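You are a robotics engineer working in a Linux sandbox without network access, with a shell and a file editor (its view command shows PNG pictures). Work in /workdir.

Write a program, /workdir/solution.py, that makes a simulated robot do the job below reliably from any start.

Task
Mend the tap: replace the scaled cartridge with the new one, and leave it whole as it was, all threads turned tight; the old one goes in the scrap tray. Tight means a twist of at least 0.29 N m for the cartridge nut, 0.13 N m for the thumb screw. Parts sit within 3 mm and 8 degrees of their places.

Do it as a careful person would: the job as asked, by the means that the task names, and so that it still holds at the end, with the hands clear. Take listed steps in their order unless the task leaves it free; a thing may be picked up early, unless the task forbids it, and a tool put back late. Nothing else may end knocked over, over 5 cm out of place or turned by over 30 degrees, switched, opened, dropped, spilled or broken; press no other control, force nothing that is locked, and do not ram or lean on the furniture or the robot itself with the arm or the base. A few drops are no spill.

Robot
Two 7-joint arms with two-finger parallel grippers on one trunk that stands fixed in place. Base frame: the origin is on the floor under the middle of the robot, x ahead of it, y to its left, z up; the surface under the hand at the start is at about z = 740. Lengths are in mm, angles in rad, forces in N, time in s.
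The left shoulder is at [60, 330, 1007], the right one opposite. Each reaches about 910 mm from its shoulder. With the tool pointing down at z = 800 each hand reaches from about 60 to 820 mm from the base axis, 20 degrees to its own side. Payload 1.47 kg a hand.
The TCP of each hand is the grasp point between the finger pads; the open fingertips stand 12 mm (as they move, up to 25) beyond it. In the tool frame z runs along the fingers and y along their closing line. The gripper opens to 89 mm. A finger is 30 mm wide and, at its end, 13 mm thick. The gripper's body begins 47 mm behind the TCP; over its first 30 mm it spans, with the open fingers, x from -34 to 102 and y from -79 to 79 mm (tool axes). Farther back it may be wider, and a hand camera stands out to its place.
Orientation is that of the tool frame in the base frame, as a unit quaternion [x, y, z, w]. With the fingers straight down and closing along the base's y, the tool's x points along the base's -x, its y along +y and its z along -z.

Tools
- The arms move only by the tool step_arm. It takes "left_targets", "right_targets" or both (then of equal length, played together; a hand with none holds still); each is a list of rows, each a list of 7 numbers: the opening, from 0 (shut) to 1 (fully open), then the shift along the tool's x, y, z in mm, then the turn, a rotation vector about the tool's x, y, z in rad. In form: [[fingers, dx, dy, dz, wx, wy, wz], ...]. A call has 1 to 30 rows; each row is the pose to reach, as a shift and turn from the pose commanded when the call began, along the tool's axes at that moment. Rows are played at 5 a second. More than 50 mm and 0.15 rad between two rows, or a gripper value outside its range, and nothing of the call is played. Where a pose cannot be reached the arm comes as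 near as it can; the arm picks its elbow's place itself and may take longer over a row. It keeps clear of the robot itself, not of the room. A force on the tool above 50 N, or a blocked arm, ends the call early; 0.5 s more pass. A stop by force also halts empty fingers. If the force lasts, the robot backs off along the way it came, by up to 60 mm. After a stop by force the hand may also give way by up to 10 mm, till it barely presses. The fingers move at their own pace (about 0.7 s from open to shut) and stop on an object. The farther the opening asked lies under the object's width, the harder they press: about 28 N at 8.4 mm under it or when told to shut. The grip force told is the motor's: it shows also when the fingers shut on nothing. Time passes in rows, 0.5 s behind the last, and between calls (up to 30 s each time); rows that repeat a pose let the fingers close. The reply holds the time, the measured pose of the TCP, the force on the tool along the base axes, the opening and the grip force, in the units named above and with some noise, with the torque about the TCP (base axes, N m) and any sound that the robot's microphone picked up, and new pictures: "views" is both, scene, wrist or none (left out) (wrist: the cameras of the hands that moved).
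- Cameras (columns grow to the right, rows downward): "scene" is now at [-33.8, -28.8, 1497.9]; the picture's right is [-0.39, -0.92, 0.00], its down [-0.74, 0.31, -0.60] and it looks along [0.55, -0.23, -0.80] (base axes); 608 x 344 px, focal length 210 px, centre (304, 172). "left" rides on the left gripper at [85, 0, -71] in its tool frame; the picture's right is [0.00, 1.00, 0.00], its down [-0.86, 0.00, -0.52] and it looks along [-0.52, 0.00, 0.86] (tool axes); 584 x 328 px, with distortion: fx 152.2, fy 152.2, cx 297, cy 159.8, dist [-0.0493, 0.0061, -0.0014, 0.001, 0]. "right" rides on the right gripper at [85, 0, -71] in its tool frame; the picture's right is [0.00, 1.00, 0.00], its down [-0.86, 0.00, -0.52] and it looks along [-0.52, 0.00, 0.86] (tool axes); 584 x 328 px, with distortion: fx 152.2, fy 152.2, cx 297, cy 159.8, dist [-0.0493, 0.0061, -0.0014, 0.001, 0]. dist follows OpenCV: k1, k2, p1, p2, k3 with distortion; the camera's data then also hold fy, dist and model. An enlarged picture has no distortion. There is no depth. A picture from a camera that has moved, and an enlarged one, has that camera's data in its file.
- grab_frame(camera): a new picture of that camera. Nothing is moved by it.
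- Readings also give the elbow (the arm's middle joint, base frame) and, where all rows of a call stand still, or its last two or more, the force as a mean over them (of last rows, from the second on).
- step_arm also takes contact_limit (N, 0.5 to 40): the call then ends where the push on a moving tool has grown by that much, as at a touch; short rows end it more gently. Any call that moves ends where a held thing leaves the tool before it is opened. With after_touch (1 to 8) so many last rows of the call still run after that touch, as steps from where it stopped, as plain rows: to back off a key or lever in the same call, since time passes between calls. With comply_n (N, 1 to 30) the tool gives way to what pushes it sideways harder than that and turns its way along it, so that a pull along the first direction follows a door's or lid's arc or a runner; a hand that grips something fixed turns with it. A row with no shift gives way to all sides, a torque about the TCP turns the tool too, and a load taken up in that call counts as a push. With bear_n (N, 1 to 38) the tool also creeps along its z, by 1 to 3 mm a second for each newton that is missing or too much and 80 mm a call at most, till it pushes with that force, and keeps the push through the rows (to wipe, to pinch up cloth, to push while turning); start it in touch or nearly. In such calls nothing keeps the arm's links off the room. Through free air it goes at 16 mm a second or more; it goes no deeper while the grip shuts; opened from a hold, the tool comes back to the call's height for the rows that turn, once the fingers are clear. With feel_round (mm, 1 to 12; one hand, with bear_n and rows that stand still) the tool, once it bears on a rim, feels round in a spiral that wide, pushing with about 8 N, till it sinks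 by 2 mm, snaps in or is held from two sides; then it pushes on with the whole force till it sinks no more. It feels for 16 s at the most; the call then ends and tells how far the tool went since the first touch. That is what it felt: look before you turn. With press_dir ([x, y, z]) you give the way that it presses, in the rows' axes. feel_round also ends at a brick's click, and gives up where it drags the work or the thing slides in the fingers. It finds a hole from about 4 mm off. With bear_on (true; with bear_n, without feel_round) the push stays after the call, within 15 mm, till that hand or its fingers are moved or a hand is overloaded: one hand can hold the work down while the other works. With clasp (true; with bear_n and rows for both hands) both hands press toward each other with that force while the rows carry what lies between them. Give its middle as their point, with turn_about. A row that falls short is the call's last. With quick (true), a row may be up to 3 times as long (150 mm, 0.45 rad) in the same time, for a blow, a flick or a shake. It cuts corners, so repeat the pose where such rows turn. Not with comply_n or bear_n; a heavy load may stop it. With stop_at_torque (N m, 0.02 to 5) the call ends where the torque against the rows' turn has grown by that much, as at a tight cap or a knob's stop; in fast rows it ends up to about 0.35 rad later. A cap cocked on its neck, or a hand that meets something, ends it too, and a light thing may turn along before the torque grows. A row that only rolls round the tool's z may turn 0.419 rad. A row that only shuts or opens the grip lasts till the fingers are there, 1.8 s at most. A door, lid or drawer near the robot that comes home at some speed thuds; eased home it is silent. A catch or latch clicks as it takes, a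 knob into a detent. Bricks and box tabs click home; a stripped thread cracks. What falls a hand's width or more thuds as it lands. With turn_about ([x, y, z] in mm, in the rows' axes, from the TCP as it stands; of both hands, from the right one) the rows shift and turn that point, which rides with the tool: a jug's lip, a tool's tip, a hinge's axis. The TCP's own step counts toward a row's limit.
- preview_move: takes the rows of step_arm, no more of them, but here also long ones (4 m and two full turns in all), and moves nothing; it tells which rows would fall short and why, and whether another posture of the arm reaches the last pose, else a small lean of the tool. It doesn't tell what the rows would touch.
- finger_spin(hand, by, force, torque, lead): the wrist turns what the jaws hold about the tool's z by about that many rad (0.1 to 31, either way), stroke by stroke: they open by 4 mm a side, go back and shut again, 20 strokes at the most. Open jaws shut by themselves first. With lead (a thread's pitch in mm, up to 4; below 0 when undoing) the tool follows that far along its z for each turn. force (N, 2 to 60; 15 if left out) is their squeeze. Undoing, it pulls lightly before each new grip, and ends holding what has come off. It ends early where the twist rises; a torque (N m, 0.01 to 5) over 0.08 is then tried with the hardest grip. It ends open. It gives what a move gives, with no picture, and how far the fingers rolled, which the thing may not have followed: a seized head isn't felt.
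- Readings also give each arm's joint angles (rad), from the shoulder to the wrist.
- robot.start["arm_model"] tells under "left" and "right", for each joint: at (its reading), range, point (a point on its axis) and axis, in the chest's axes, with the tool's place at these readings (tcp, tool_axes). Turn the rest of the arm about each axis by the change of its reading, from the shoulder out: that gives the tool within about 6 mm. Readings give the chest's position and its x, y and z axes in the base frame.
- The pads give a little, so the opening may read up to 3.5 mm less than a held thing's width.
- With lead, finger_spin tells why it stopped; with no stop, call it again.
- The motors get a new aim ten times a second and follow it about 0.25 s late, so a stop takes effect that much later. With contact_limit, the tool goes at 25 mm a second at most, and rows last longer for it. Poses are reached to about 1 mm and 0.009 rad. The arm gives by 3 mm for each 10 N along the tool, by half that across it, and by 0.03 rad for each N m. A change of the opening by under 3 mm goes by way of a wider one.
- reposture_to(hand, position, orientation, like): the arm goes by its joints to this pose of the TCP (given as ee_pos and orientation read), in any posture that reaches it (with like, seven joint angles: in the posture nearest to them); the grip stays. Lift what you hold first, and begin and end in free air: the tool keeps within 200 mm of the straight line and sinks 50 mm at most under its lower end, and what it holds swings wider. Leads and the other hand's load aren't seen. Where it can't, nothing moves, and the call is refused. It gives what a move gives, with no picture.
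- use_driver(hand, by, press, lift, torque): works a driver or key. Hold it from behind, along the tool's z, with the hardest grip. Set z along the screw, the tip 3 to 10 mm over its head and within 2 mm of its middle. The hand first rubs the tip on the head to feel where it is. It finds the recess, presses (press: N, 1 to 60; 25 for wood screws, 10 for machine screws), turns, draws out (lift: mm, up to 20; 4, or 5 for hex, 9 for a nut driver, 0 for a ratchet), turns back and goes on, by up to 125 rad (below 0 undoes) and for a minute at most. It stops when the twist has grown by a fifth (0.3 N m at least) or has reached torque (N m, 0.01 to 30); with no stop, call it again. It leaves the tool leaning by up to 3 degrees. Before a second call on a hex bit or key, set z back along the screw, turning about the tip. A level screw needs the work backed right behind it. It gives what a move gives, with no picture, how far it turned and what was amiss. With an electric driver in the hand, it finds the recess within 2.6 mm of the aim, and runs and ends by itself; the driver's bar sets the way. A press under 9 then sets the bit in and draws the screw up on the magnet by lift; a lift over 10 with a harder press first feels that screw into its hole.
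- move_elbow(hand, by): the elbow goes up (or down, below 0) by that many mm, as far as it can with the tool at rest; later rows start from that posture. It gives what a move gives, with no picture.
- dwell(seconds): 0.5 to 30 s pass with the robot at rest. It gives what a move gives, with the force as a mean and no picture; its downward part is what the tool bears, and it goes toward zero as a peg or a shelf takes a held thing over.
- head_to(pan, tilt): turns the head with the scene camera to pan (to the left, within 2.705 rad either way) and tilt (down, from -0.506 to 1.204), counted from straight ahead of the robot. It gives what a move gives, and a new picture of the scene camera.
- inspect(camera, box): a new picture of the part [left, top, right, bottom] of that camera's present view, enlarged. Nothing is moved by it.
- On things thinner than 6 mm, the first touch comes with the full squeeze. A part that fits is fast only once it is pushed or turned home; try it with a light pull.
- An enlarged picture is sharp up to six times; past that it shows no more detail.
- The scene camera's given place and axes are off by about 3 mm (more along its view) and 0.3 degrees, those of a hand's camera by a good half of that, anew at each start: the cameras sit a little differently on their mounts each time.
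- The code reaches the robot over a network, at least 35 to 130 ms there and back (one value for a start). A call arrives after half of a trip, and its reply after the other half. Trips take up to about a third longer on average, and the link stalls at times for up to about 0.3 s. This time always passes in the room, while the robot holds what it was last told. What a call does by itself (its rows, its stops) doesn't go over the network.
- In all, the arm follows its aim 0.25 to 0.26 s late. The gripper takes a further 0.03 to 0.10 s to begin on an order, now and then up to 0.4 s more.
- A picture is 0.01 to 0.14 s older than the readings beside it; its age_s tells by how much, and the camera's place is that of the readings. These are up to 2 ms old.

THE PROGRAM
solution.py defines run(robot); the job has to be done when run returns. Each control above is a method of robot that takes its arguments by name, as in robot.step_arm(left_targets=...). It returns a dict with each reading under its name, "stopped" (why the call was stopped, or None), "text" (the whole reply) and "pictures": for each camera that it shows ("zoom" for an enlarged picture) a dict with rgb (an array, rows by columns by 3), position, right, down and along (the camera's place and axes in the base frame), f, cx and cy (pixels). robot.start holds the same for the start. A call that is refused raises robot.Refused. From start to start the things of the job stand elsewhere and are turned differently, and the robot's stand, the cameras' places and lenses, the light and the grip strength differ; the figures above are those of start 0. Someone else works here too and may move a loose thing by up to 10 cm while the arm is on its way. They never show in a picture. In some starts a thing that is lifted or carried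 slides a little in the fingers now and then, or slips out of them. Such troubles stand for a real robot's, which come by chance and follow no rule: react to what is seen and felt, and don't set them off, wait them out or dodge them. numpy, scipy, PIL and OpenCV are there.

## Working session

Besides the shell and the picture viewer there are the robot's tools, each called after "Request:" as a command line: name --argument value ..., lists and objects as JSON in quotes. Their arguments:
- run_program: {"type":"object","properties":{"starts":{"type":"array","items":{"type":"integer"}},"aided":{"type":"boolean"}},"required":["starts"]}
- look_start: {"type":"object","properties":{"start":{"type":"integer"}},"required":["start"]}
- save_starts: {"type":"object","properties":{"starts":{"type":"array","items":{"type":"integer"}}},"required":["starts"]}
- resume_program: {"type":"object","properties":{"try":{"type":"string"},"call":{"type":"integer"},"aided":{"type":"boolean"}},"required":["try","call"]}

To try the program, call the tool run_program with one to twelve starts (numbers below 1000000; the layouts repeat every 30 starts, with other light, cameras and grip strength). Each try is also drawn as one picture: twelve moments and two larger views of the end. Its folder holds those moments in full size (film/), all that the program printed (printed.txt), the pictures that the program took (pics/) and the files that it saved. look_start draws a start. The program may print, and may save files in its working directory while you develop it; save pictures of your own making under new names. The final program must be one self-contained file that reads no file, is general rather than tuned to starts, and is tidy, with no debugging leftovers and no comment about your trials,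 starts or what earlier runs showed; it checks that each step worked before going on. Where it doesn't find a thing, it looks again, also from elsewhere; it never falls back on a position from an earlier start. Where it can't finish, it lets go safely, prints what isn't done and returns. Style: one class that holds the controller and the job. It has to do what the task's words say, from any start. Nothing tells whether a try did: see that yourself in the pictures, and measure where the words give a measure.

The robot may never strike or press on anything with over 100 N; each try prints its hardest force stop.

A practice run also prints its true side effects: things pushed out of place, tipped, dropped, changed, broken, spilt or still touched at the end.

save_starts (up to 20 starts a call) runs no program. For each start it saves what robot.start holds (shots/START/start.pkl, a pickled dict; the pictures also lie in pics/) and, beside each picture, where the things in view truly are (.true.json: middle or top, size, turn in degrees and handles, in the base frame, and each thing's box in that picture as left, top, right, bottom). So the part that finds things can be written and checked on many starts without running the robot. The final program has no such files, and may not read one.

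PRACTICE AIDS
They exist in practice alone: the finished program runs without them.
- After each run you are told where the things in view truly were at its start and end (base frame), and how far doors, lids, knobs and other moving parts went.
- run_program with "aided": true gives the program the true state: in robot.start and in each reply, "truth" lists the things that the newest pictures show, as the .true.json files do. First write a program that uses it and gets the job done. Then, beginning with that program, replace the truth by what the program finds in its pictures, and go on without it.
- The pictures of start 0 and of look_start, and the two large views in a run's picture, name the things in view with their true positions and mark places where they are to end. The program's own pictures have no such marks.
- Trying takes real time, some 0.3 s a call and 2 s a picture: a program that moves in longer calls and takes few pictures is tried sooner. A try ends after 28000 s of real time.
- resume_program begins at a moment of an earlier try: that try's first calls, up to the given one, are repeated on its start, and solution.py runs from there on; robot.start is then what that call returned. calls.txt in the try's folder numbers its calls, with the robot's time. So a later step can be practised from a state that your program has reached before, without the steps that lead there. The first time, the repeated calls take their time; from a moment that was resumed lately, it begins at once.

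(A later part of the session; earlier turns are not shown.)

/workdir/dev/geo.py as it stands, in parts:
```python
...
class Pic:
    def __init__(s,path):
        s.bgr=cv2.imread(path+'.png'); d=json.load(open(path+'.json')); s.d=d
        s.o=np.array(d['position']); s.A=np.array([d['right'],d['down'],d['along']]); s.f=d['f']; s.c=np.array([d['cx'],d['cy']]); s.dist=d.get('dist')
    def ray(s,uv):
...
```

```bash
cd /workdir; mkdir -p src; cat > src/10_head.py <<'E'
"""Replace the cartridge of a mixer tap, with two arms and their hand cameras.

Lengths are in mm and angles in rad. A pose is a pair (origin, axes). Each part has its origin in
the middle of its underside, z up its axis and x toward its key, arm or spout.
"""
from types import SimpleNamespace

import cv2
import numpy as np
from scipy.spatial.transform import Rotation

PI = np.pi
UP = np.array([0.0, 0.0, 1.0])
FINGERS_DOWN = np.diag([-1.0, 1.0, -1.0])
FULL_OPENING = 88.7


# ---------------------------------------------------------------- geometry

def turn(vector):
    return Rotation.from_rotvec(vector).as_matrix()


def turn_z(angle):
    return turn(UP * angle)


def turn_of(axes):
    return Rotation.from_matrix(axes).as_rotvec()


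def wrap(angle):
    return (angle + PI) % (2 * PI) - PI


def at(point, z):
    return np.array([point[0], point[1], z], float)


def level(angle):
    return np.array([np.cos(angle), np.sin(angle), 0.0])


def bearing(vector):
    return float(np.arctan2(vector[1], vector[0]))


def apart(a, b):
    """The distance of two points as seen from above."""
    return float(np.hypot(a[0] - b[0], a[1] - b[1]))


def place(pose, points):
    return np.asarray(points, float) @ pose[1].T + pose[0]


def local(pose, points):
    return (np.asarray(points, float) - pose[0]) @ pose[1]


def chain(outer, inner):
    return place(outer, inner[0]), outer[1] @ inner[1]


def inverse(pose):
    return -pose[0] @ pose[1], pose[1].T


def lean(axes):
    """The angle between a part's axis and the vertical."""
    return float(np.arccos(np.clip(axes[2, 2], -1, 1)))


def tip_depth(opening):
    """How far the fingertips stand beyond the TCP."""
    return float(np.interp(opening, [0, 11, 22, 31, 40, 49, 58, 71, FULL_OPENING],
                           [24.5, 25.3, 25.2, 24.9, 24.2, 23.2, 21.6, 18.5, 12.3]))


E
cat > src/20_shapes.py <<'E'
# ---------------------------------------------------------------- shapes

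def shape(drums=(), blocks=(), rings=(), lines=(), spots=(), spacing=1.5):
    """Sample the edges and surfaces of a thing.

    drums: (radius, low, high, colour), about the axis; blocks: (low corner, high corner, colour);
    rings: (x, y, z, radius); lines: (from, to); spots: (x, y, z, radius, colour), on level faces.
    """
    points, tangents, skin, colours = [], [], [], []
    for x, y, z, radius in rings:
        angles = np.linspace(0, 2 * PI, max(12, int(2 * PI * radius / spacing)), endpoint=False)
        points += [[x + radius * np.cos(a), y + radius * np.sin(a), z] for a in angles]
        tangents += [level(a + PI / 2) for a in angles]
    for start, end in np.array(lines, float).reshape(-1, 2, 3):
        length = np.linalg.norm(end - start)
        count = max(2, int(length / spacing))
        points += [start + (end - start) * (i + 0.5) / count for i in range(count)]
        tangents += [(end - start) / length] * count
    for radius, low, high, colour in drums:
        if colour:
            for z in np.linspace(low, high, max(3, int((high - low) / 4) + 2))[1:-1]:
                for a in np.linspace(0, 2 * PI, int(radius * 1.5) + 4, endpoint=False):
                    skin.append(level(a) * radius + UP * z)
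                    colours.append(colour)
    for low, high, colour in blocks:
        if colour:
            low, high = np.array(low, float), np.array(high, float)
            for axis in range(3):
                for end in (low, high):
                    grids = [np.linspace(low[i], high[i], max(3, int((high[i] - low[i]) / (3 * spacing)) + 2))[1:-1]
                             if i != axis else end[i] for i in range(3)]
                    face = np.stack(np.meshgrid(*grids), -1).reshape(-1, 3)
                    skin += list(face)
                    colours += [colour] * len(face)
    for x, y, z, radius, colour in spots:
        for a in np.linspace(0, 2 * PI, int(radius * 1.5) + 4, endpoint=False):
            skin.append(np.array([x, y, z]) + level(a) * radius)
            colours.append(colour)
    return SimpleNamespace(drums=[d[:3] for d in drums], blocks=[b[:2] for b in blocks], spacing=spacing,
                           points=np.array(points), tangents=np.array(tangents),
                           skin=np.array(skin).reshape(-1, 3), colours=np.array(colours))


def rims(*pairs):
    return [(0, 0, z, radius) for radius, z in pairs]


def outline(low, high, z):
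    corners = [(low[0], low[1], z), (high[0], low[1], z), (high[0], high[1], z), (low[0], high[1], z)]
    return [(corners[i - 1], corners[i]) for i in range(4)]


def uprights(low, high):
    return [((x, y, low[2]), (x, y, high[2])) for x in (low[0], high[0]) for y in (low[1], high[1])]


def frame(low, high):
    return outline(low, high, low[2]) + outline(low, high, high[2]) + uprights(low, high)


def cartridge(body, trim):
    stem = (-4.5, -4.5, 48.0), (4.5, 4.5, 66.0)
    key = (17.0, -2.5, 14.0), (20.0, 2.5, 28.0)
    return shape(drums=[(17.0, 0.0, 5.0, trim), (17.0, 5.0, 37.0, body), (12.0, 37.0, 48.0, body)],
                 blocks=[(*stem, trim), (*key, trim)],
                 rings=rims((17.0, 0.0), (17.0, 5.0), (17.0, 37.0), (12.0, 37.0), (12.0, 48.0), (2.5, 66.0)),
                 lines=frame(*stem) + frame(*key), spots=[(0, 0, 37.0, 14.5, body), (0, 0, 48.0, 9.0, body)])


LEVER_ARM = (17.0, -9.5, 8.0), (87.5, 9.5, 16.0)
PLATE = (-45.0, -70.0, 0.0), (75.0, 70.0, 12.0)
BOLTS = [(x, y, 15.0, 5.0) for x in (-31.0, 61.0) for y in (-56.0, 56.0)]
BOARD = (-110.0, -85.0, 0.0), (110.0, 85.0, 14.0)
SHAPES = {
    "screw": shape(drums=[(2.5, 0.0, 12.5, None), (11.0, 12.5, 23.5, "dark"), (9.5, 23.5, 25.0, None)],
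                   rings=rims((2.5, 0.0), (11.0, 12.5), (10.5, 24.0), (7.0, 25.0)),
                   spots=[(0, 0, 25.0, 4.0, "pale"), (0, 0, 25.0, 8.5, "dark"), (0, 0, 12.5, 7.0, "dark")], spacing=1.0),
    "lever": shape(drums=[(19.5, 0.0, 15.0, None), (17.5, 15.0, 17.0, None)], blocks=[(*LEVER_ARM, "metal")],
                   rings=rims((19.5, 0.0), (19.5, 15.0), (17.5, 17.0)) + [(31.0, y, 16.0, 2.0) for y in (-4.0, 4.0)],
                   lines=outline((-5.0, -5.0), (5.0, 5.0), 17.0) + outline((-5.0, -5.0), (5.0, 5.0), 0.0) + frame(*LEVER_ARM),
                   spots=[(0, 0, 17.0, 12.0, "metal"), (0, 0, 0.0, 12.0, "metal")]),
    "dome": shape(drums=[(25.0, 0.0, 29.0, None), (20.0, 29.0, 36.0, None)],
                  rings=rims((25.0, 0.0), (23.5, 0.0), (25.0, 29.0), (20.0, 36.0), (13.0, 36.0)),
                  spots=[(0, 0, 36.0, 16.5, "metal")]),
    "nut": shape(drums=[(22.5, 0.0, 22.0, "brass")],
                 rings=rims((22.5, 0.0), (19.5, 0.0), (22.0, 22.0), (13.0, 22.0)),
                 spots=[(0, 0, 22.0, 15.5, "brass"), (0, 0, 22.0, 19.5, "brass")]),
    "new": cartridge("blue", "pale"),
    "old": cartridge("brass", "brass"),
    "socket": shape(drums=[(7.0, 0.0, 15.0, "brass")], rings=rims((7.0, 0.0), (7.0, 15.0), (3.5, 15.0)), spacing=0.7),
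    "board": shape(blocks=[(*BOARD, "brass")], lines=frame(*BOARD), spacing=6.0),
    "body": shape(drums=[(25.0, 12.0, 88.0, None)], blocks=[(*PLATE, "metal"), ((0, -13, 40), (115, 13, 70), None)],
                  rings=BOLTS + rims((27.0, 14.0), (25.0, 88.0)), lines=frame(*PLATE), spacing=2.5),
}


E
cat > src/30_vision.py <<'E'
# ---------------------------------------------------------------- seeing

def make_view(picture, tool, opening, mount):
    """A picture with its camera, set right by the mount's error (a shift and a turn in tool axes)."""
    axes = np.array([picture["right"], picture["down"], picture["along"]], float).T
    tone = np.sqrt(picture["rgb"].astype(np.float32) / 255 + 0.01)
    return SimpleNamespace(
        picture=picture, tool=tool, opening=opening, tone=cv2.GaussianBlur(tone, (0, 0), 0.8), maps={},
        camera=(np.array(picture["position"], float) + tool[1] @ mount[:3], turn(tool[1] @ mount[3:]) @ axes),
        focal=float(picture["f"]), centre=np.array([picture["cx"], picture["cy"]], float),
        dist=picture.get("dist"))


def project(view, points):
    inner = local(view.camera, points)
    flat = inner[..., :2] / np.maximum(inner[..., 2:], 1.0)
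    if view.dist is not None:
        k1, k2, p1, p2 = view.dist[:4]
        x, y = np.clip(flat[..., 0], -3, 3), np.clip(flat[..., 1], -3, 3)
        square = x * x + y * y
        radial = 1 + k1 * square + k2 * square ** 2
        flat = np.stack([x * radial + 2 * p1 * x * y + p2 * (square + 2 * x * x),
                         y * radial + 2 * p2 * x * y + p1 * (square + 2 * y * y)], -1)
    return flat * view.focal + view.centre


def pixel_size(view, point):
    return float(max(local(view.camera, point)[2], 20.0) / view.focal)


def inside(view, pixels, margin=2):
    rows, columns = view.tone.shape[:2]
    return np.all((pixels >= margin) & (pixels < [columns - 1 - margin, rows - 1 - margin]), axis=-1)


def lookup(image, pixels):
    grid = pixels.reshape(len(pixels), -1, 2).astype(np.float32)
    found = cv2.remap(image, grid, None, cv2.INTER_LINEAR, borderMode=cv2.BORDER_REPLICATE)
    return found.reshape(pixels.shape[:-1] + image.shape[2:])


def hidden(points, eye, drums, blocks, shrink=0.35):
    """Which points a solid hides from the eye."""
    rays = eye - points
    rays[np.abs(rays) < 1e-9] = 1e-9
    result = np.zeros(len(points), bool)
    for radius, low, high in drums:
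        a = np.sum(rays[:, :2] ** 2, 1)
        b = np.sum(rays[:, :2] * points[:, :2], 1)
        root = b * b - a * (np.sum(points[:, :2] ** 2, 1) - (radius - shrink) ** 2)
        span = np.sqrt(np.maximum(root, 0))
        ends = np.sort((np.array([low + shrink, high - shrink]) - points[:, 2:]) / rays[:, 2:], 1)
        first, last = np.maximum((-b - span) / a, ends[:, 0]), np.minimum((-b + span) / a, ends[:, 1])
        result |= (root > 0) & (np.maximum(first, 0) < np.minimum(last, 1))
    for low, high in blocks:
        one, other = (np.add(low, shrink) - points) / rays, (np.subtract(high, shrink) - points) / rays
        first, last = np.minimum(one, other).max(1), np.maximum(one, other).min(1)
        result |= np.maximum(first, 0) < np.minimum(last, 1)
    return result


def hand_blocks(opening):
    """The gripper as blocks in tool axes: the fingers, their links and the body."""
    half, tip = opening / 2, tip_depth(opening)
    blocks = [((-34, -45, -200), (45, 45, -47))]
    for near, far, low, high in ((half - 0.8, half + 15, tip - 40, tip + 0.8), (half + 2, half + 32, -50, tip - 28)):
        blocks += [((-16, near, low), (16, far, high)), ((-16, -far, low), (16, -near, high))]
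    return blocks


def in_sight(view, points, things):
    """Which points neither the fingers nor any of the things, (shape, pose) pairs, hide."""
    seen = inside(view, project(view, points))
    seen &= ~hidden(local(view.tool, points), local(view.tool, view.camera[0]), (), hand_blocks(view.opening), 0)
    for solid, pose in things:
        seen &= ~hidden(local(pose, points), local(pose, view.camera[0]), solid.drums, solid.blocks)
    return seen


def contour(view, solid, pose, others=()):
    """The edge points of a thing that the view shows, in the thing's axes, with their normals in the picture."""
    points, tangents = [solid.points], [solid.tangents]
    eye = local(pose, view.camera[0])
    for radius, low, high in solid.drums:
        if high - low >= 5 and np.hypot(*eye[:2]) > radius:
            heights = np.arange(low + solid.spacing / 2, high, solid.spacing)
            for side in (-1, 1):
                foot = level(bearing(eye) + side * np.arccos(radius / np.hypot(*eye[:2]))) * radius
                points.append(foot + heights[:, None] * UP)
                tangents.append(np.tile(UP, (len(heights), 1)))
    points, tangents = np.concatenate(points), np.concatenate(tangents)
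    along = project(view, place(pose, points + tangents * 0.5)) - project(view, place(pose, points))
    length = np.linalg.norm(along, axis=1)
    seen = in_sight(view, place(pose, points), [(solid, pose), *others])
    seen &= length > 0.12 / pixel_size(view, pose[0])
    return points[seen], along[seen][:, ::-1] * [-1, 1] / length[seen, None]


def nearest_edges(view, pixels, normals, reach):
    """Search along each normal; gives the offset of the likeliest edge in pixels and its strength (0 to 1)."""
    steps = np.arange(-np.ceil(reach) - 1.5, np.ceil(reach) + 1.6, 0.5)
    line = pixels[:, None] + normals[:, None] * steps[:, None]
    aside = normals[:, None, ::-1] * [1.2, -1.2]
    profile = (lookup(view.tone, line) + lookup(view.tone, line + aside) + lookup(view.tone, line - aside)) / 3
    slope = np.linalg.norm(profile[:, 2:] - profile[:, :-2], axis=2)
    before, middle, after, steps = slope[:, :-2], slope[:, 1:-1], slope[:, 2:], steps[2:-2]
    strength = np.where((middle >= before) & (middle > after), middle ** 2 / (middle ** 2 + 0.025 ** 2), 0)
    best = np.argmax(strength * np.exp(-0.5 * (steps / (0.6 * reach)) ** 2), axis=1)
    chosen = np.arange(len(best)), best
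    curve = np.minimum(before[chosen] - 2 * middle[chosen] + after[chosen], -1e-6)
    return steps[best] + np.clip(0.25 * (before[chosen] - after[chosen]) / curve, -0.25, 0.25), strength[chosen]


def colour_map(view, colour):
    """How well each pixel fits a colour, from 0 to 1."""
    if colour not in view.maps:
        rgb = cv2.GaussianBlur(view.picture["rgb"].astype(np.float32) / 255, (0, 0), 1.0)
        hue, saturation, value = cv2.split(cv2.cvtColor(rgb, cv2.COLOR_RGB2HSV))

        def band(x, *corners):
            return np.interp(x, corners, [0, 1, 1, 0]).astype(np.float32)

        green = band(hue, 70, 90, 170, 185) * band(saturation, 0.08, 0.15, 0.6, 0.7) * band(value, 0.06, 0.12, 2, 3)
        pale = band(saturation, -1, 0, 0.25, 0.4) * (1 - green)
        view.maps.update(
            green=green, metal=pale, pale=pale * band(value, 0.12, 0.25, 2, 3),
            blue=band(hue, 200, 212, 240, 255) * band(saturation, 0.4, 0.6, 2, 3),
            brass=band(hue, 12, 24, 65, 85) * band(saturation, 0.15, 0.27, 2, 3),
            red=band((hue + 180) % 360, 160, 170, 190, 198) * band(saturation, 0.45, 0.6, 2, 3),
            dark=band(value, -1, 0, 0.2, 0.34) * (1 - 0.7 * green))
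    return view.maps[colour]


def edge_maps(view, spread):
    """For eight directions of the normal: how clear an edge lies within spread pixels."""
    if spread not in view.maps:
        tone = cv2.GaussianBlur(view.tone, (0, 0), 0.3 + 0.25 * spread)
        dx, dy = cv2.Sobel(tone, -1, 1, 0, scale=0.125), cv2.Sobel(tone, -1, 0, 1, scale=0.125)
        xx, xy, yy = (dx * dx).sum(2), (dx * dy).sum(2), (dy * dy).sum(2)
        clear = (xx + yy) / (xx + yy + (0.022 / (1 + 0.15 * spread)) ** 2)
        disc = cv2.getStructuringElement(cv2.MORPH_ELLIPSE, (spread // 2 * 2 + 1,) * 2)
        maps = []
        for a in np.arange(8) * PI / 8:
            share = (xx * np.cos(a) ** 2 + xy * np.sin(2 * a) + yy * np.sin(a) ** 2) / (xx + yy + 1e-9)
            maps.append(cv2.dilate((clear * share ** 4).astype(np.float32), disc))
        view.maps[spread] = np.array(maps) - 0.5 * np.mean(maps, 0)
    return view.maps[spread]


def likeness(view, solid, pose, shifts, spread, others=(), most=160):
    """How well the picture shows the thing at each shift of the pose: (by its edges, by its colours)."""
    def mean_at(images, layers, points):
        pixels = project(view, points[None] + shifts[:, None])
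        seen = inside(view, pixels)
        index = np.where(seen[..., None], np.rint(pixels), 0).astype(int)
        return (images[layers, index[..., 1], index[..., 0]] * seen).sum(1) / max(len(points), 12)

    points, normals = contour(view, solid, pose, others)
    some = slice(None, None, len(points) // most + 1)
    directions = np.rint(np.arctan2(normals[some, 1], normals[some, 0]) / (PI / 8)).astype(int) % 8
    by_edges = mean_at(edge_maps(view, spread), directions, place(pose, points[some]))
    seen = np.flatnonzero(in_sight(view, place(pose, solid.skin), [(solid, pose), *others]))
    seen = seen[::len(seen) // (most // 2) + 1]
    if len(seen) < 4:
        return by_edges, np.full(len(shifts), 0.5)
    names, layers = np.unique(solid.colours[seen], return_inverse=True)
    return by_edges, mean_at(np.array([colour_map(view, n) for n in names]), layers, place(pose, solid.skin[seen]))


def sweep(view, solid, poses, shifts, others=(), count=3):
    """The likeliest few of the poses, each tried at all shifts."""
    step = np.sort(np.linalg.norm(shifts - shifts[0], axis=1))[1] if len(shifts) > 1 else 1.0
    spread = int(np.clip(step / pixel_size(view, poses[0][0]), 1, 9))
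    ranked = []
    for pose in poses:
        by_edges, by_colours = likeness(view, solid, pose, shifts, spread, others)
        score = by_edges + 0.35 * by_colours
        for _ in range(count):
            best = np.argmax(score)
            ranked.append((score[best], (pose[0] + shifts[best], pose[1])))
            score[np.linalg.norm(shifts - shifts[best], axis=1) < 3.1 * step] = -1
    return [pose for _, pose in sorted(ranked, key=lambda entry: -entry[0])[:count]]


def level_shifts(reach, step):
    line = np.arange(-(reach // step), reach // step + 1) * step
    shifts = np.array([(x, y, 0.0) for x in line for y in line])
    return shifts[np.linalg.norm(shifts, axis=1) <= reach + 1e-6]


def edge_equations(view, solid, pose, reach, others=()):
    """For each edge point: where it is, how its pixel follows a shift of it, how far off it is, and its weight."""
    points, normals = contour(view, solid, pose, others)
    if not len(points):
        return np.zeros((0, 3)), np.zeros((0, 3)), np.zeros(0), np.zeros(0)
    points = place(pose, points)
    pixels = project(view, points)
    reach = max(reach / pixel_size(view, pose[0]), 1.5)
    offsets, strength = nearest_edges(view, pixels, normals, reach)
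    slopes = np.stack([np.sum((project(view, points + 0.1 * axis) - pixels) * normals, 1) * 10 for axis in np.eye(3)], 1)
    return points, slopes, offsets, strength / (1 + (offsets / (0.35 * reach)) ** 2) ** 2


def refine(views, solid, pose, freedom, others=(), axes=np.eye(3), reaches=(3, 2, 2, 1.2, 1.2, 0.8, 0.8)):
    """Draw a pose onto the edges. freedom: how far it may well shift along, and turn about, each of the axes.

    Gives the pose and a score from 0 to 1: the share of its edges that is there, less what its colours lack.
    """
    pivot, gone = solid.points.mean(0), np.zeros(6)
    stiffness = np.diag(1 / np.maximum(np.array(freedom, float), 1e-4) ** 2)
    for reach in reaches:
        centre = place(pose, pivot)
        normal, pull = stiffness.copy(), -stiffness @ gone
        for view in views:
            points, slopes, offsets, weights = edge_equations(view, solid, pose, reach, others)
            rows = np.hstack([slopes @ axes, np.cross(points - centre, slopes) @ axes])
            normal += 0.25 * (rows.T * weights) @ rows
            pull += 0.25 * (rows.T * weights) @ offsets
        step = np.linalg.solve(normal, pull)
        gone += step
        turned = turn(axes @ step[3:]) @ pose[1]
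        pose = centre + axes @ step[:3] - turned @ pivot, turned
    scores = []
    for view in views:
        weights = edge_equations(view, solid, pose, max(1.6, 3 * pixel_size(view, pose[0])), others)[3]
        by_colours = likeness(view, solid, pose, np.zeros((1, 3)), 1, others)[1][0]
        scores.append(weights.sum() / max(len(weights), 40) * min(1.0, 0.4 + 0.8 * by_colours))
    return pose, float(np.mean(scores))


E
cat > dev/lab.py <<'E'
import json,glob,os,sys
for f in sorted(glob.glob('/workdir/src/[1-3]*.py')): exec(open(f).read())
def load(path,mount=np.zeros(6)):
    path=path[:-4] if path.endswith('.png') else path
    d=json.load(open(path+'.json')); d['rgb']=cv2.imread(path+'.png')[:,:,::-1].copy()
    v=make_view(d,(np.array(d['tcp']),Rotation.from_quat(d['quat']).as_matrix()),d['width'],mount)
    v.truth={t['name']:t for t in d.get('truth') or []}; v.path=path; return v
def draw(v,things,sc=2,crop=None,rot=True):
    im=cv2.resize(v.picture['rgb'][:,:,::-1],None,fx=sc,fy=sc,interpolation=cv2.INTER_CUBIC); allp=[]
    for i,(s,p) in enumerate(things):
        pts,n=contour(v,s,p,things[:i]+things[i+1:]); px=(project(v,place(p,pts))+0.5)*sc-0.5; allp+=list(px)
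        for q in px: cv2.circle(im,(int(q[0]*16),int(q[1]*16)),10,(255,0,255),-1,cv2.LINE_AA,4)
    if crop and allp:
        c=np.mean(allp,0).astype(int); x0=int(np.clip(c[0]-crop[0]//2,0,max(0,im.shape[1]-crop[0]))); y0=int(np.clip(c[1]-crop[1]//2,0,max(0,im.shape[0]-crop[1]))); im=im[y0:y0+crop[1],x0:x0+crop[0]]
    return im[::-1,::-1].copy() if rot else im
def sheet(ims,cols,out='/workdir/pics/a.png',labels=None):
    H=max(i.shape[0] for i in ims);W=max(i.shape[1] for i in ims); rows=-(-len(ims)//cols); M=np.zeros((H*rows,W*cols,3),np.uint8)
    for k,i in enumerate(ims):
        i=i.copy()
        if labels: cv2.putText(i,str(labels[k]),(3,14),0,0.45,(0,255,255),1)
        M[k//cols*H:k//cols*H+i.shape[0],k%cols*W:k%cols*W+i.shape[1]]=i
    cv2.imwrite(out,M)
np.set_printoptions(precision=2,suppress=True,linewidth=170)
E
cat > dev/t1.py <<'E'
exec(open('/workdir/dev/lab.py').read())
D='runs/014_start0/'; S=SHAPES; Rt=turn_z(PI); ims=[]
for f,n,z in [('v001_tap','screw',869),('v005_lever_on','lever',865),('v030_dome_done','dome',828),('v011_nut_on','nut',832),('v023_new_on','new',815),('v019_empty','body',740)]:
    v=load(D+f); pose=(np.array([547,-100,z*1.]),Rt)
    p,sc=refine([v],S[n],pose,[3,3,0.0,0,0,0.05]); print(f,p[0],sc)
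    ims.append(draw(v,[(S[n],p)],sc=2 if n!='body' else 1,crop=(520,520) if n!='body' else (584,328)))
sheet(ims,3)
E
python3 dev/t1.py
```

```text
v001_tap [546.73 -99.21 869.  ] 0.25407526596854
v005_lever_on [546.34 -99.47 865.  ] 0.3300769163852936
v030_dome_done [546.73 -99.52 828.  ] 0.23209358139659803
v011_nut_on [546.63 -99.01 832.  ] 0.3520524490777387
v023_new_on [546.96 -99.32 815.  ] 0.21496667381008513
v019_empty [547.56 -99.1  740.  ] 0.2595338929786153
```

View /workdir/pics/a.png

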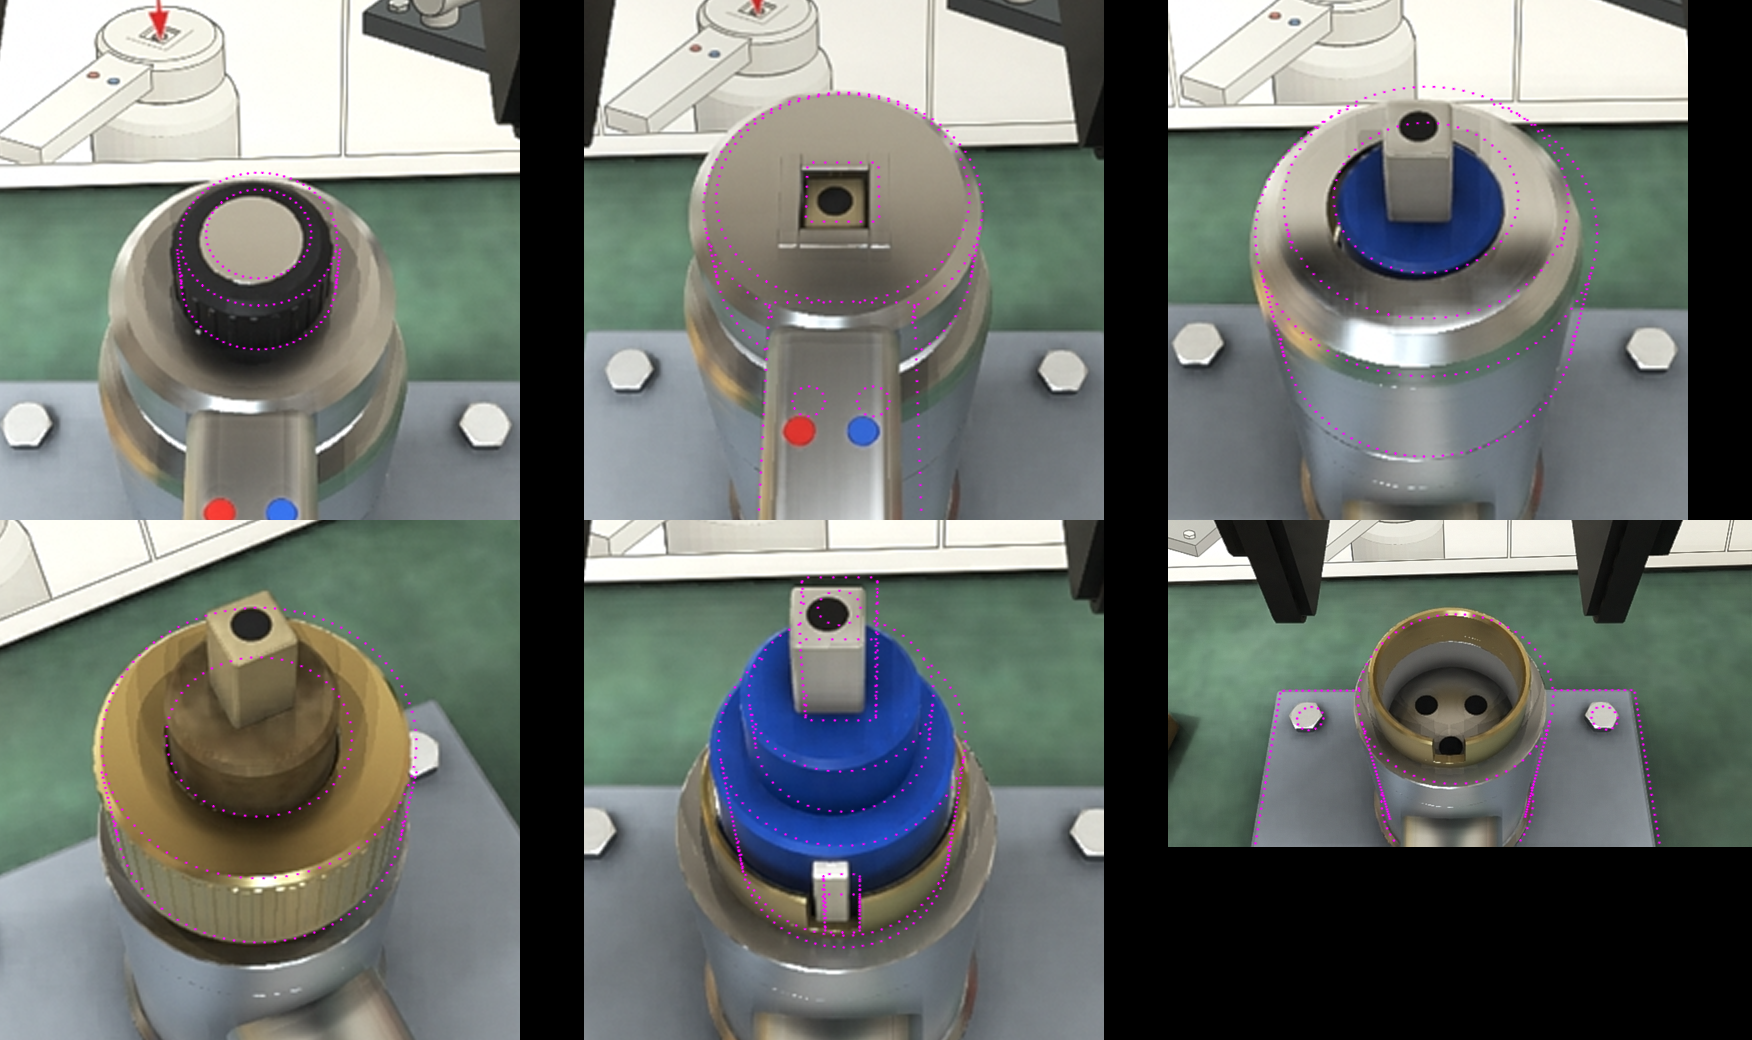

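```bash
cd /workdir && ls -la . dev src && cat src/10_head.py src/20_shapes.py
```

```text
.:
total 44
drwxr-xr-x  8 agent agent 4096 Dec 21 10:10 .
drwxr-xr-x 22 root  root  4096 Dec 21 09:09 ..
drwxr-xr-x  2 agent agent 4096 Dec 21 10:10 dev
-rw-r--r--  1 agent agent  723 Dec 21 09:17 lay.py
drwxr-xr-x  2 agent agent 4096 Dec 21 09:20 pics
drwxr-xr-x 26 agent agent 4096 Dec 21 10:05 runs
drwxr-xr-x 32 agent agent 4096 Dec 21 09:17 shots
-rw-r--r--  1 agent agent 7661 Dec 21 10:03 solution.py
drwxr-xr-x  2 agent agent 4096 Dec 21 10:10 src
drwxr-xr-x  3 agent agent 4096 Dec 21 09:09 start0

dev:
total 76
drwxr-xr-x 2 agent agent 4096 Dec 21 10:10 .
drwxr-xr-x 8 agent agent 4096 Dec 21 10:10 ..
-rw-r--r-- 1 agent agent 6917 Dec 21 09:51 a1.py
-rw-r--r-- 1 agent agent 5743 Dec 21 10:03 base.py
-rw-r--r-- 1 agent agent  985 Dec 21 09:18 e1.py
-rw-r--r-- 1 agent agent 1106 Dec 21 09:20 e2.py
-rw-r--r-- 1 agent agent  501 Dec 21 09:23 e3.py
-rw-r--r-- 1 agent agent  430 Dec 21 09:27 e4.py
-rw-r--r-- 1 agent agent 1493 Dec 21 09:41 e5.py
-rw-r--r-- 1 agent agent  294 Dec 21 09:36 e6.py
-rw-r--r-- 1 agent agent 1104 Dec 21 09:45 e7.py
-rw-r--r-- 1 agent agent  829 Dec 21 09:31 geo.py
-rw-r--r-- 1 agent agent 1585 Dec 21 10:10 lab.py
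-rwxr-xr-x 1 agent agent  251 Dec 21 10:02 lg.sh
-rw-r--r-- 1 agent agent  714 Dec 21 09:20 mont.py
-rw-r--r-- 1 agent agent 1918 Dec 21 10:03 p1.py
-rw-r--r-- 1 agent agent  511 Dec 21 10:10 t1.py

src:
total 32
drwxr-xr-x 2 agent agent  4096 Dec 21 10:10 .
drwxr-xr-x 8 agent agent  4096 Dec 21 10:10 ..
-rw-r--r-- 1 agent agent  1856 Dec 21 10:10 10_head.py
-rw-r--r-- 1 agent agent  5364 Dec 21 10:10 20_shapes.py
-rw-r--r-- 1 agent agent 12246 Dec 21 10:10 30_vision.py
"""Replace the cartridge of a mixer tap, with two arms and their hand cameras.

Lengths are in mm and angles in rad. A pose is a pair (origin, axes). Each part has its origin in
the middle of its underside, z up its axis and x toward its key, arm or spout.
"""
from types import SimpleNamespace

import cv2
import numpy as np
from scipy.spatial.transform import Rotation

PI = np.pi
UP = np.array([0.0, 0.0, 1.0])
FINGERS_DOWN = np.diag([-1.0, 1.0, -1.0])
FULL_OPENING = 88.7


# ---------------------------------------------------------------- geometry

def turn(vector):
    return Rotation.from_rotvec(vector).as_matrix()


def turn_z(angle):
    return turn(UP * angle)


def turn_of(axes):
    return Rotation.from_matrix(axes).as_rotvec()


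def wrap(angle):
    return (angle + PI) % (2 * PI) - PI


def at(point, z):
    return np.array([point[0], point[1], z], float)


def level(angle):
    return np.array([np.cos(angle), np.sin(angle), 0.0])


def bearing(vector):
    return float(np.arctan2(vector[1], vector[0]))


def apart(a, b):
    """The distance of two points as seen from above."""
    return float(np.hypot(a[0] - b[0], a[1] - b[1]))


def place(pose, points):
    return np.asarray(points, float) @ pose[1].T + pose[0]


def local(pose, points):
    return (np.asarray(points, float) - pose[0]) @ pose[1]


def chain(outer, inner):
    return place(outer, inner[0]), outer[1] @ inner[1]


def inverse(pose):
    return -pose[0] @ pose[1], pose[1].T


def lean(axes):
    """The angle between a part's axis and the vertical."""
    return float(np.arccos(np.clip(axes[2, 2], -1, 1)))


def tip_depth(opening):
    """How far the fingertips stand beyond the TCP."""
    return float(np.interp(opening, [0, 11, 22, 31, 40, 49, 58, 71, FULL_OPENING],
                           [24.5, 25.3, 25.2, 24.9, 24.2, 23.2, 21.6, 18.5, 12.3]))


# ---------------------------------------------------------------- shapes

def shape(drums=(), blocks=(), rings=(), lines=(), spots=(), spacing=1.5):
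    """Sample the edges and surfaces of a thing.

    drums: (radius, low, high, colour), about the axis; blocks: (low corner, high corner, colour);
    rings: (x, y, z, radius); lines: (from, to); spots: (x, y, z, radius, colour), on level faces.
    """
    points, tangents, skin, colours = [], [], [], []
    for x, y, z, radius in rings:
        angles = np.linspace(0, 2 * PI, max(12, int(2 * PI * radius / spacing)), endpoint=False)
        points += [[x + radius * np.cos(a), y + radius * np.sin(a), z] for a in angles]
        tangents += [level(a + PI / 2) for a in angles]
    for start, end in np.array(lines, float).reshape(-1, 2, 3):
        length = np.linalg.norm(end - start)
        count = max(2, int(length / spacing))
        points += [start + (end - start) * (i + 0.5) / count for i in range(count)]
        tangents += [(end - start) / length] * count
    for radius, low, high, colour in drums:
        if colour:
            for z in np.linspace(low, high, max(3, int((high - low) / 4) + 2))[1:-1]:
                for a in np.linspace(0, 2 * PI, int(radius * 1.5) + 4, endpoint=False):
                    skin.append(level(a) * radius + UP * z)
                    colours.append(colour)
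    for low, high, colour in blocks:
        if colour:
            low, high = np.array(low, float), np.array(high, float)
            for axis in range(3):
                for end in (low, high):
                    grids = [np.linspace(low[i], high[i], max(3, int((high[i] - low[i]) / (3 * spacing)) + 2))[1:-1]
                             if i != axis else end[i] for i in range(3)]
                    face = np.stack(np.meshgrid(*grids), -1).reshape(-1, 3)
                    skin += list(face)
                    colours += [colour] * len(face)
    for x, y, z, radius, colour in spots:
        for a in np.linspace(0, 2 * PI, int(radius * 1.5) + 4, endpoint=False):
            skin.append(np.array([x, y, z]) + level(a) * radius)
            colours.append(colour)
    return SimpleNamespace(drums=[d[:3] for d in drums], blocks=[b[:2] for b in blocks], spacing=spacing,
                           points=np.array(points), tangents=np.array(tangents),
                           skin=np.array(skin).reshape(-1, 3), colours=np.array(colours))


def rims(*pairs):
    return [(0, 0, z, radius) for radius, z in pairs]


def outline(low, high, z):
    corners = [(low[0], low[1], z), (high[0], low[1], z), (high[0], high[1], z), (low[0], high[1], z)]
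    return [(corners[i - 1], corners[i]) for i in range(4)]


def uprights(low, high):
    return [((x, y, low[2]), (x, y, high[2])) for x in (low[0], high[0]) for y in (low[1], high[1])]


def frame(low, high):
    return outline(low, high, low[2]) + outline(low, high, high[2]) + uprights(low, high)


def cartridge(body, trim):
    stem = (-4.5, -4.5, 48.0), (4.5, 4.5, 66.0)
    key = (17.0, -2.5, 14.0), (20.0, 2.5, 28.0)
    return shape(drums=[(17.0, 0.0, 5.0, trim), (17.0, 5.0, 37.0, body), (12.0, 37.0, 48.0, body)],
                 blocks=[(*stem, trim), (*key, trim)],
                 rings=rims((17.0, 0.0), (17.0, 5.0), (17.0, 37.0), (12.0, 37.0), (12.0, 48.0), (2.5, 66.0)),
                 lines=frame(*stem) + frame(*key), spots=[(0, 0, 37.0, 14.5, body), (0, 0, 48.0, 9.0, body)])


LEVER_ARM = (17.0, -9.5, 8.0), (87.5, 9.5, 16.0)
PLATE = (-45.0, -70.0, 0.0), (75.0, 70.0, 12.0)
BOLTS = [(x, y, 15.0, 5.0) for x in (-31.0, 61.0) for y in (-56.0, 56.0)]
BOARD = (-110.0, -85.0, 0.0), (110.0, 85.0, 14.0)
SHAPES = {
    "screw": shape(drums=[(2.5, 0.0, 12.5, None), (11.0, 12.5, 23.5, "dark"), (9.5, 23.5, 25.0, None)],
                   rings=rims((2.5, 0.0), (11.0, 12.5), (10.5, 24.0), (7.0, 25.0)),
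                   spots=[(0, 0, 25.0, 4.0, "pale"), (0, 0, 25.0, 8.5, "dark"), (0, 0, 12.5, 7.0, "dark")], spacing=1.0),
    "lever": shape(drums=[(19.5, 0.0, 15.0, None), (17.5, 15.0, 17.0, None)], blocks=[(*LEVER_ARM, "metal")],
                   rings=rims((19.5, 0.0), (19.5, 15.0), (17.5, 17.0)) + [(31.0, y, 16.0, 2.0) for y in (-4.0, 4.0)],
                   lines=outline((-5.0, -5.0), (5.0, 5.0), 17.0) + outline((-5.0, -5.0), (5.0, 5.0), 0.0) + frame(*LEVER_ARM),
                   spots=[(0, 0, 17.0, 12.0, "metal"), (0, 0, 0.0, 12.0, "metal")]),
    "dome": shape(drums=[(25.0, 0.0, 29.0, None), (20.0, 29.0, 36.0, None)],
                  rings=rims((25.0, 0.0), (23.5, 0.0), (25.0, 29.0), (20.0, 36.0), (13.0, 36.0)),
                  spots=[(0, 0, 36.0, 16.5, "metal")]),
    "nut": shape(drums=[(22.5, 0.0, 22.0, "brass")],
                 rings=rims((22.5, 0.0), (19.5, 0.0), (22.0, 22.0), (13.0, 22.0)),
                 spots=[(0, 0, 22.0, 15.5, "brass"), (0, 0, 22.0, 19.5, "brass")]),
    "new": cartridge("blue", "pale"),
    "old": cartridge("brass", "brass"),
    "socket": shape(drums=[(7.0, 0.0, 15.0, "brass")], rings=rims((7.0, 0.0), (7.0, 15.0), (3.5, 15.0)), spacing=0.7),
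    "board": shape(blocks=[(*BOARD, "brass")], lines=frame(*BOARD), spacing=6.0),
    "body": shape(drums=[(25.0, 12.0, 88.0, None)], blocks=[(*PLATE, "metal"), ((0, -13, 40), (115, 13, 70), None)],
                  rings=BOLTS + rims((27.0, 14.0), (25.0, 88.0)), lines=frame(*PLATE), spacing=2.5),
}
```

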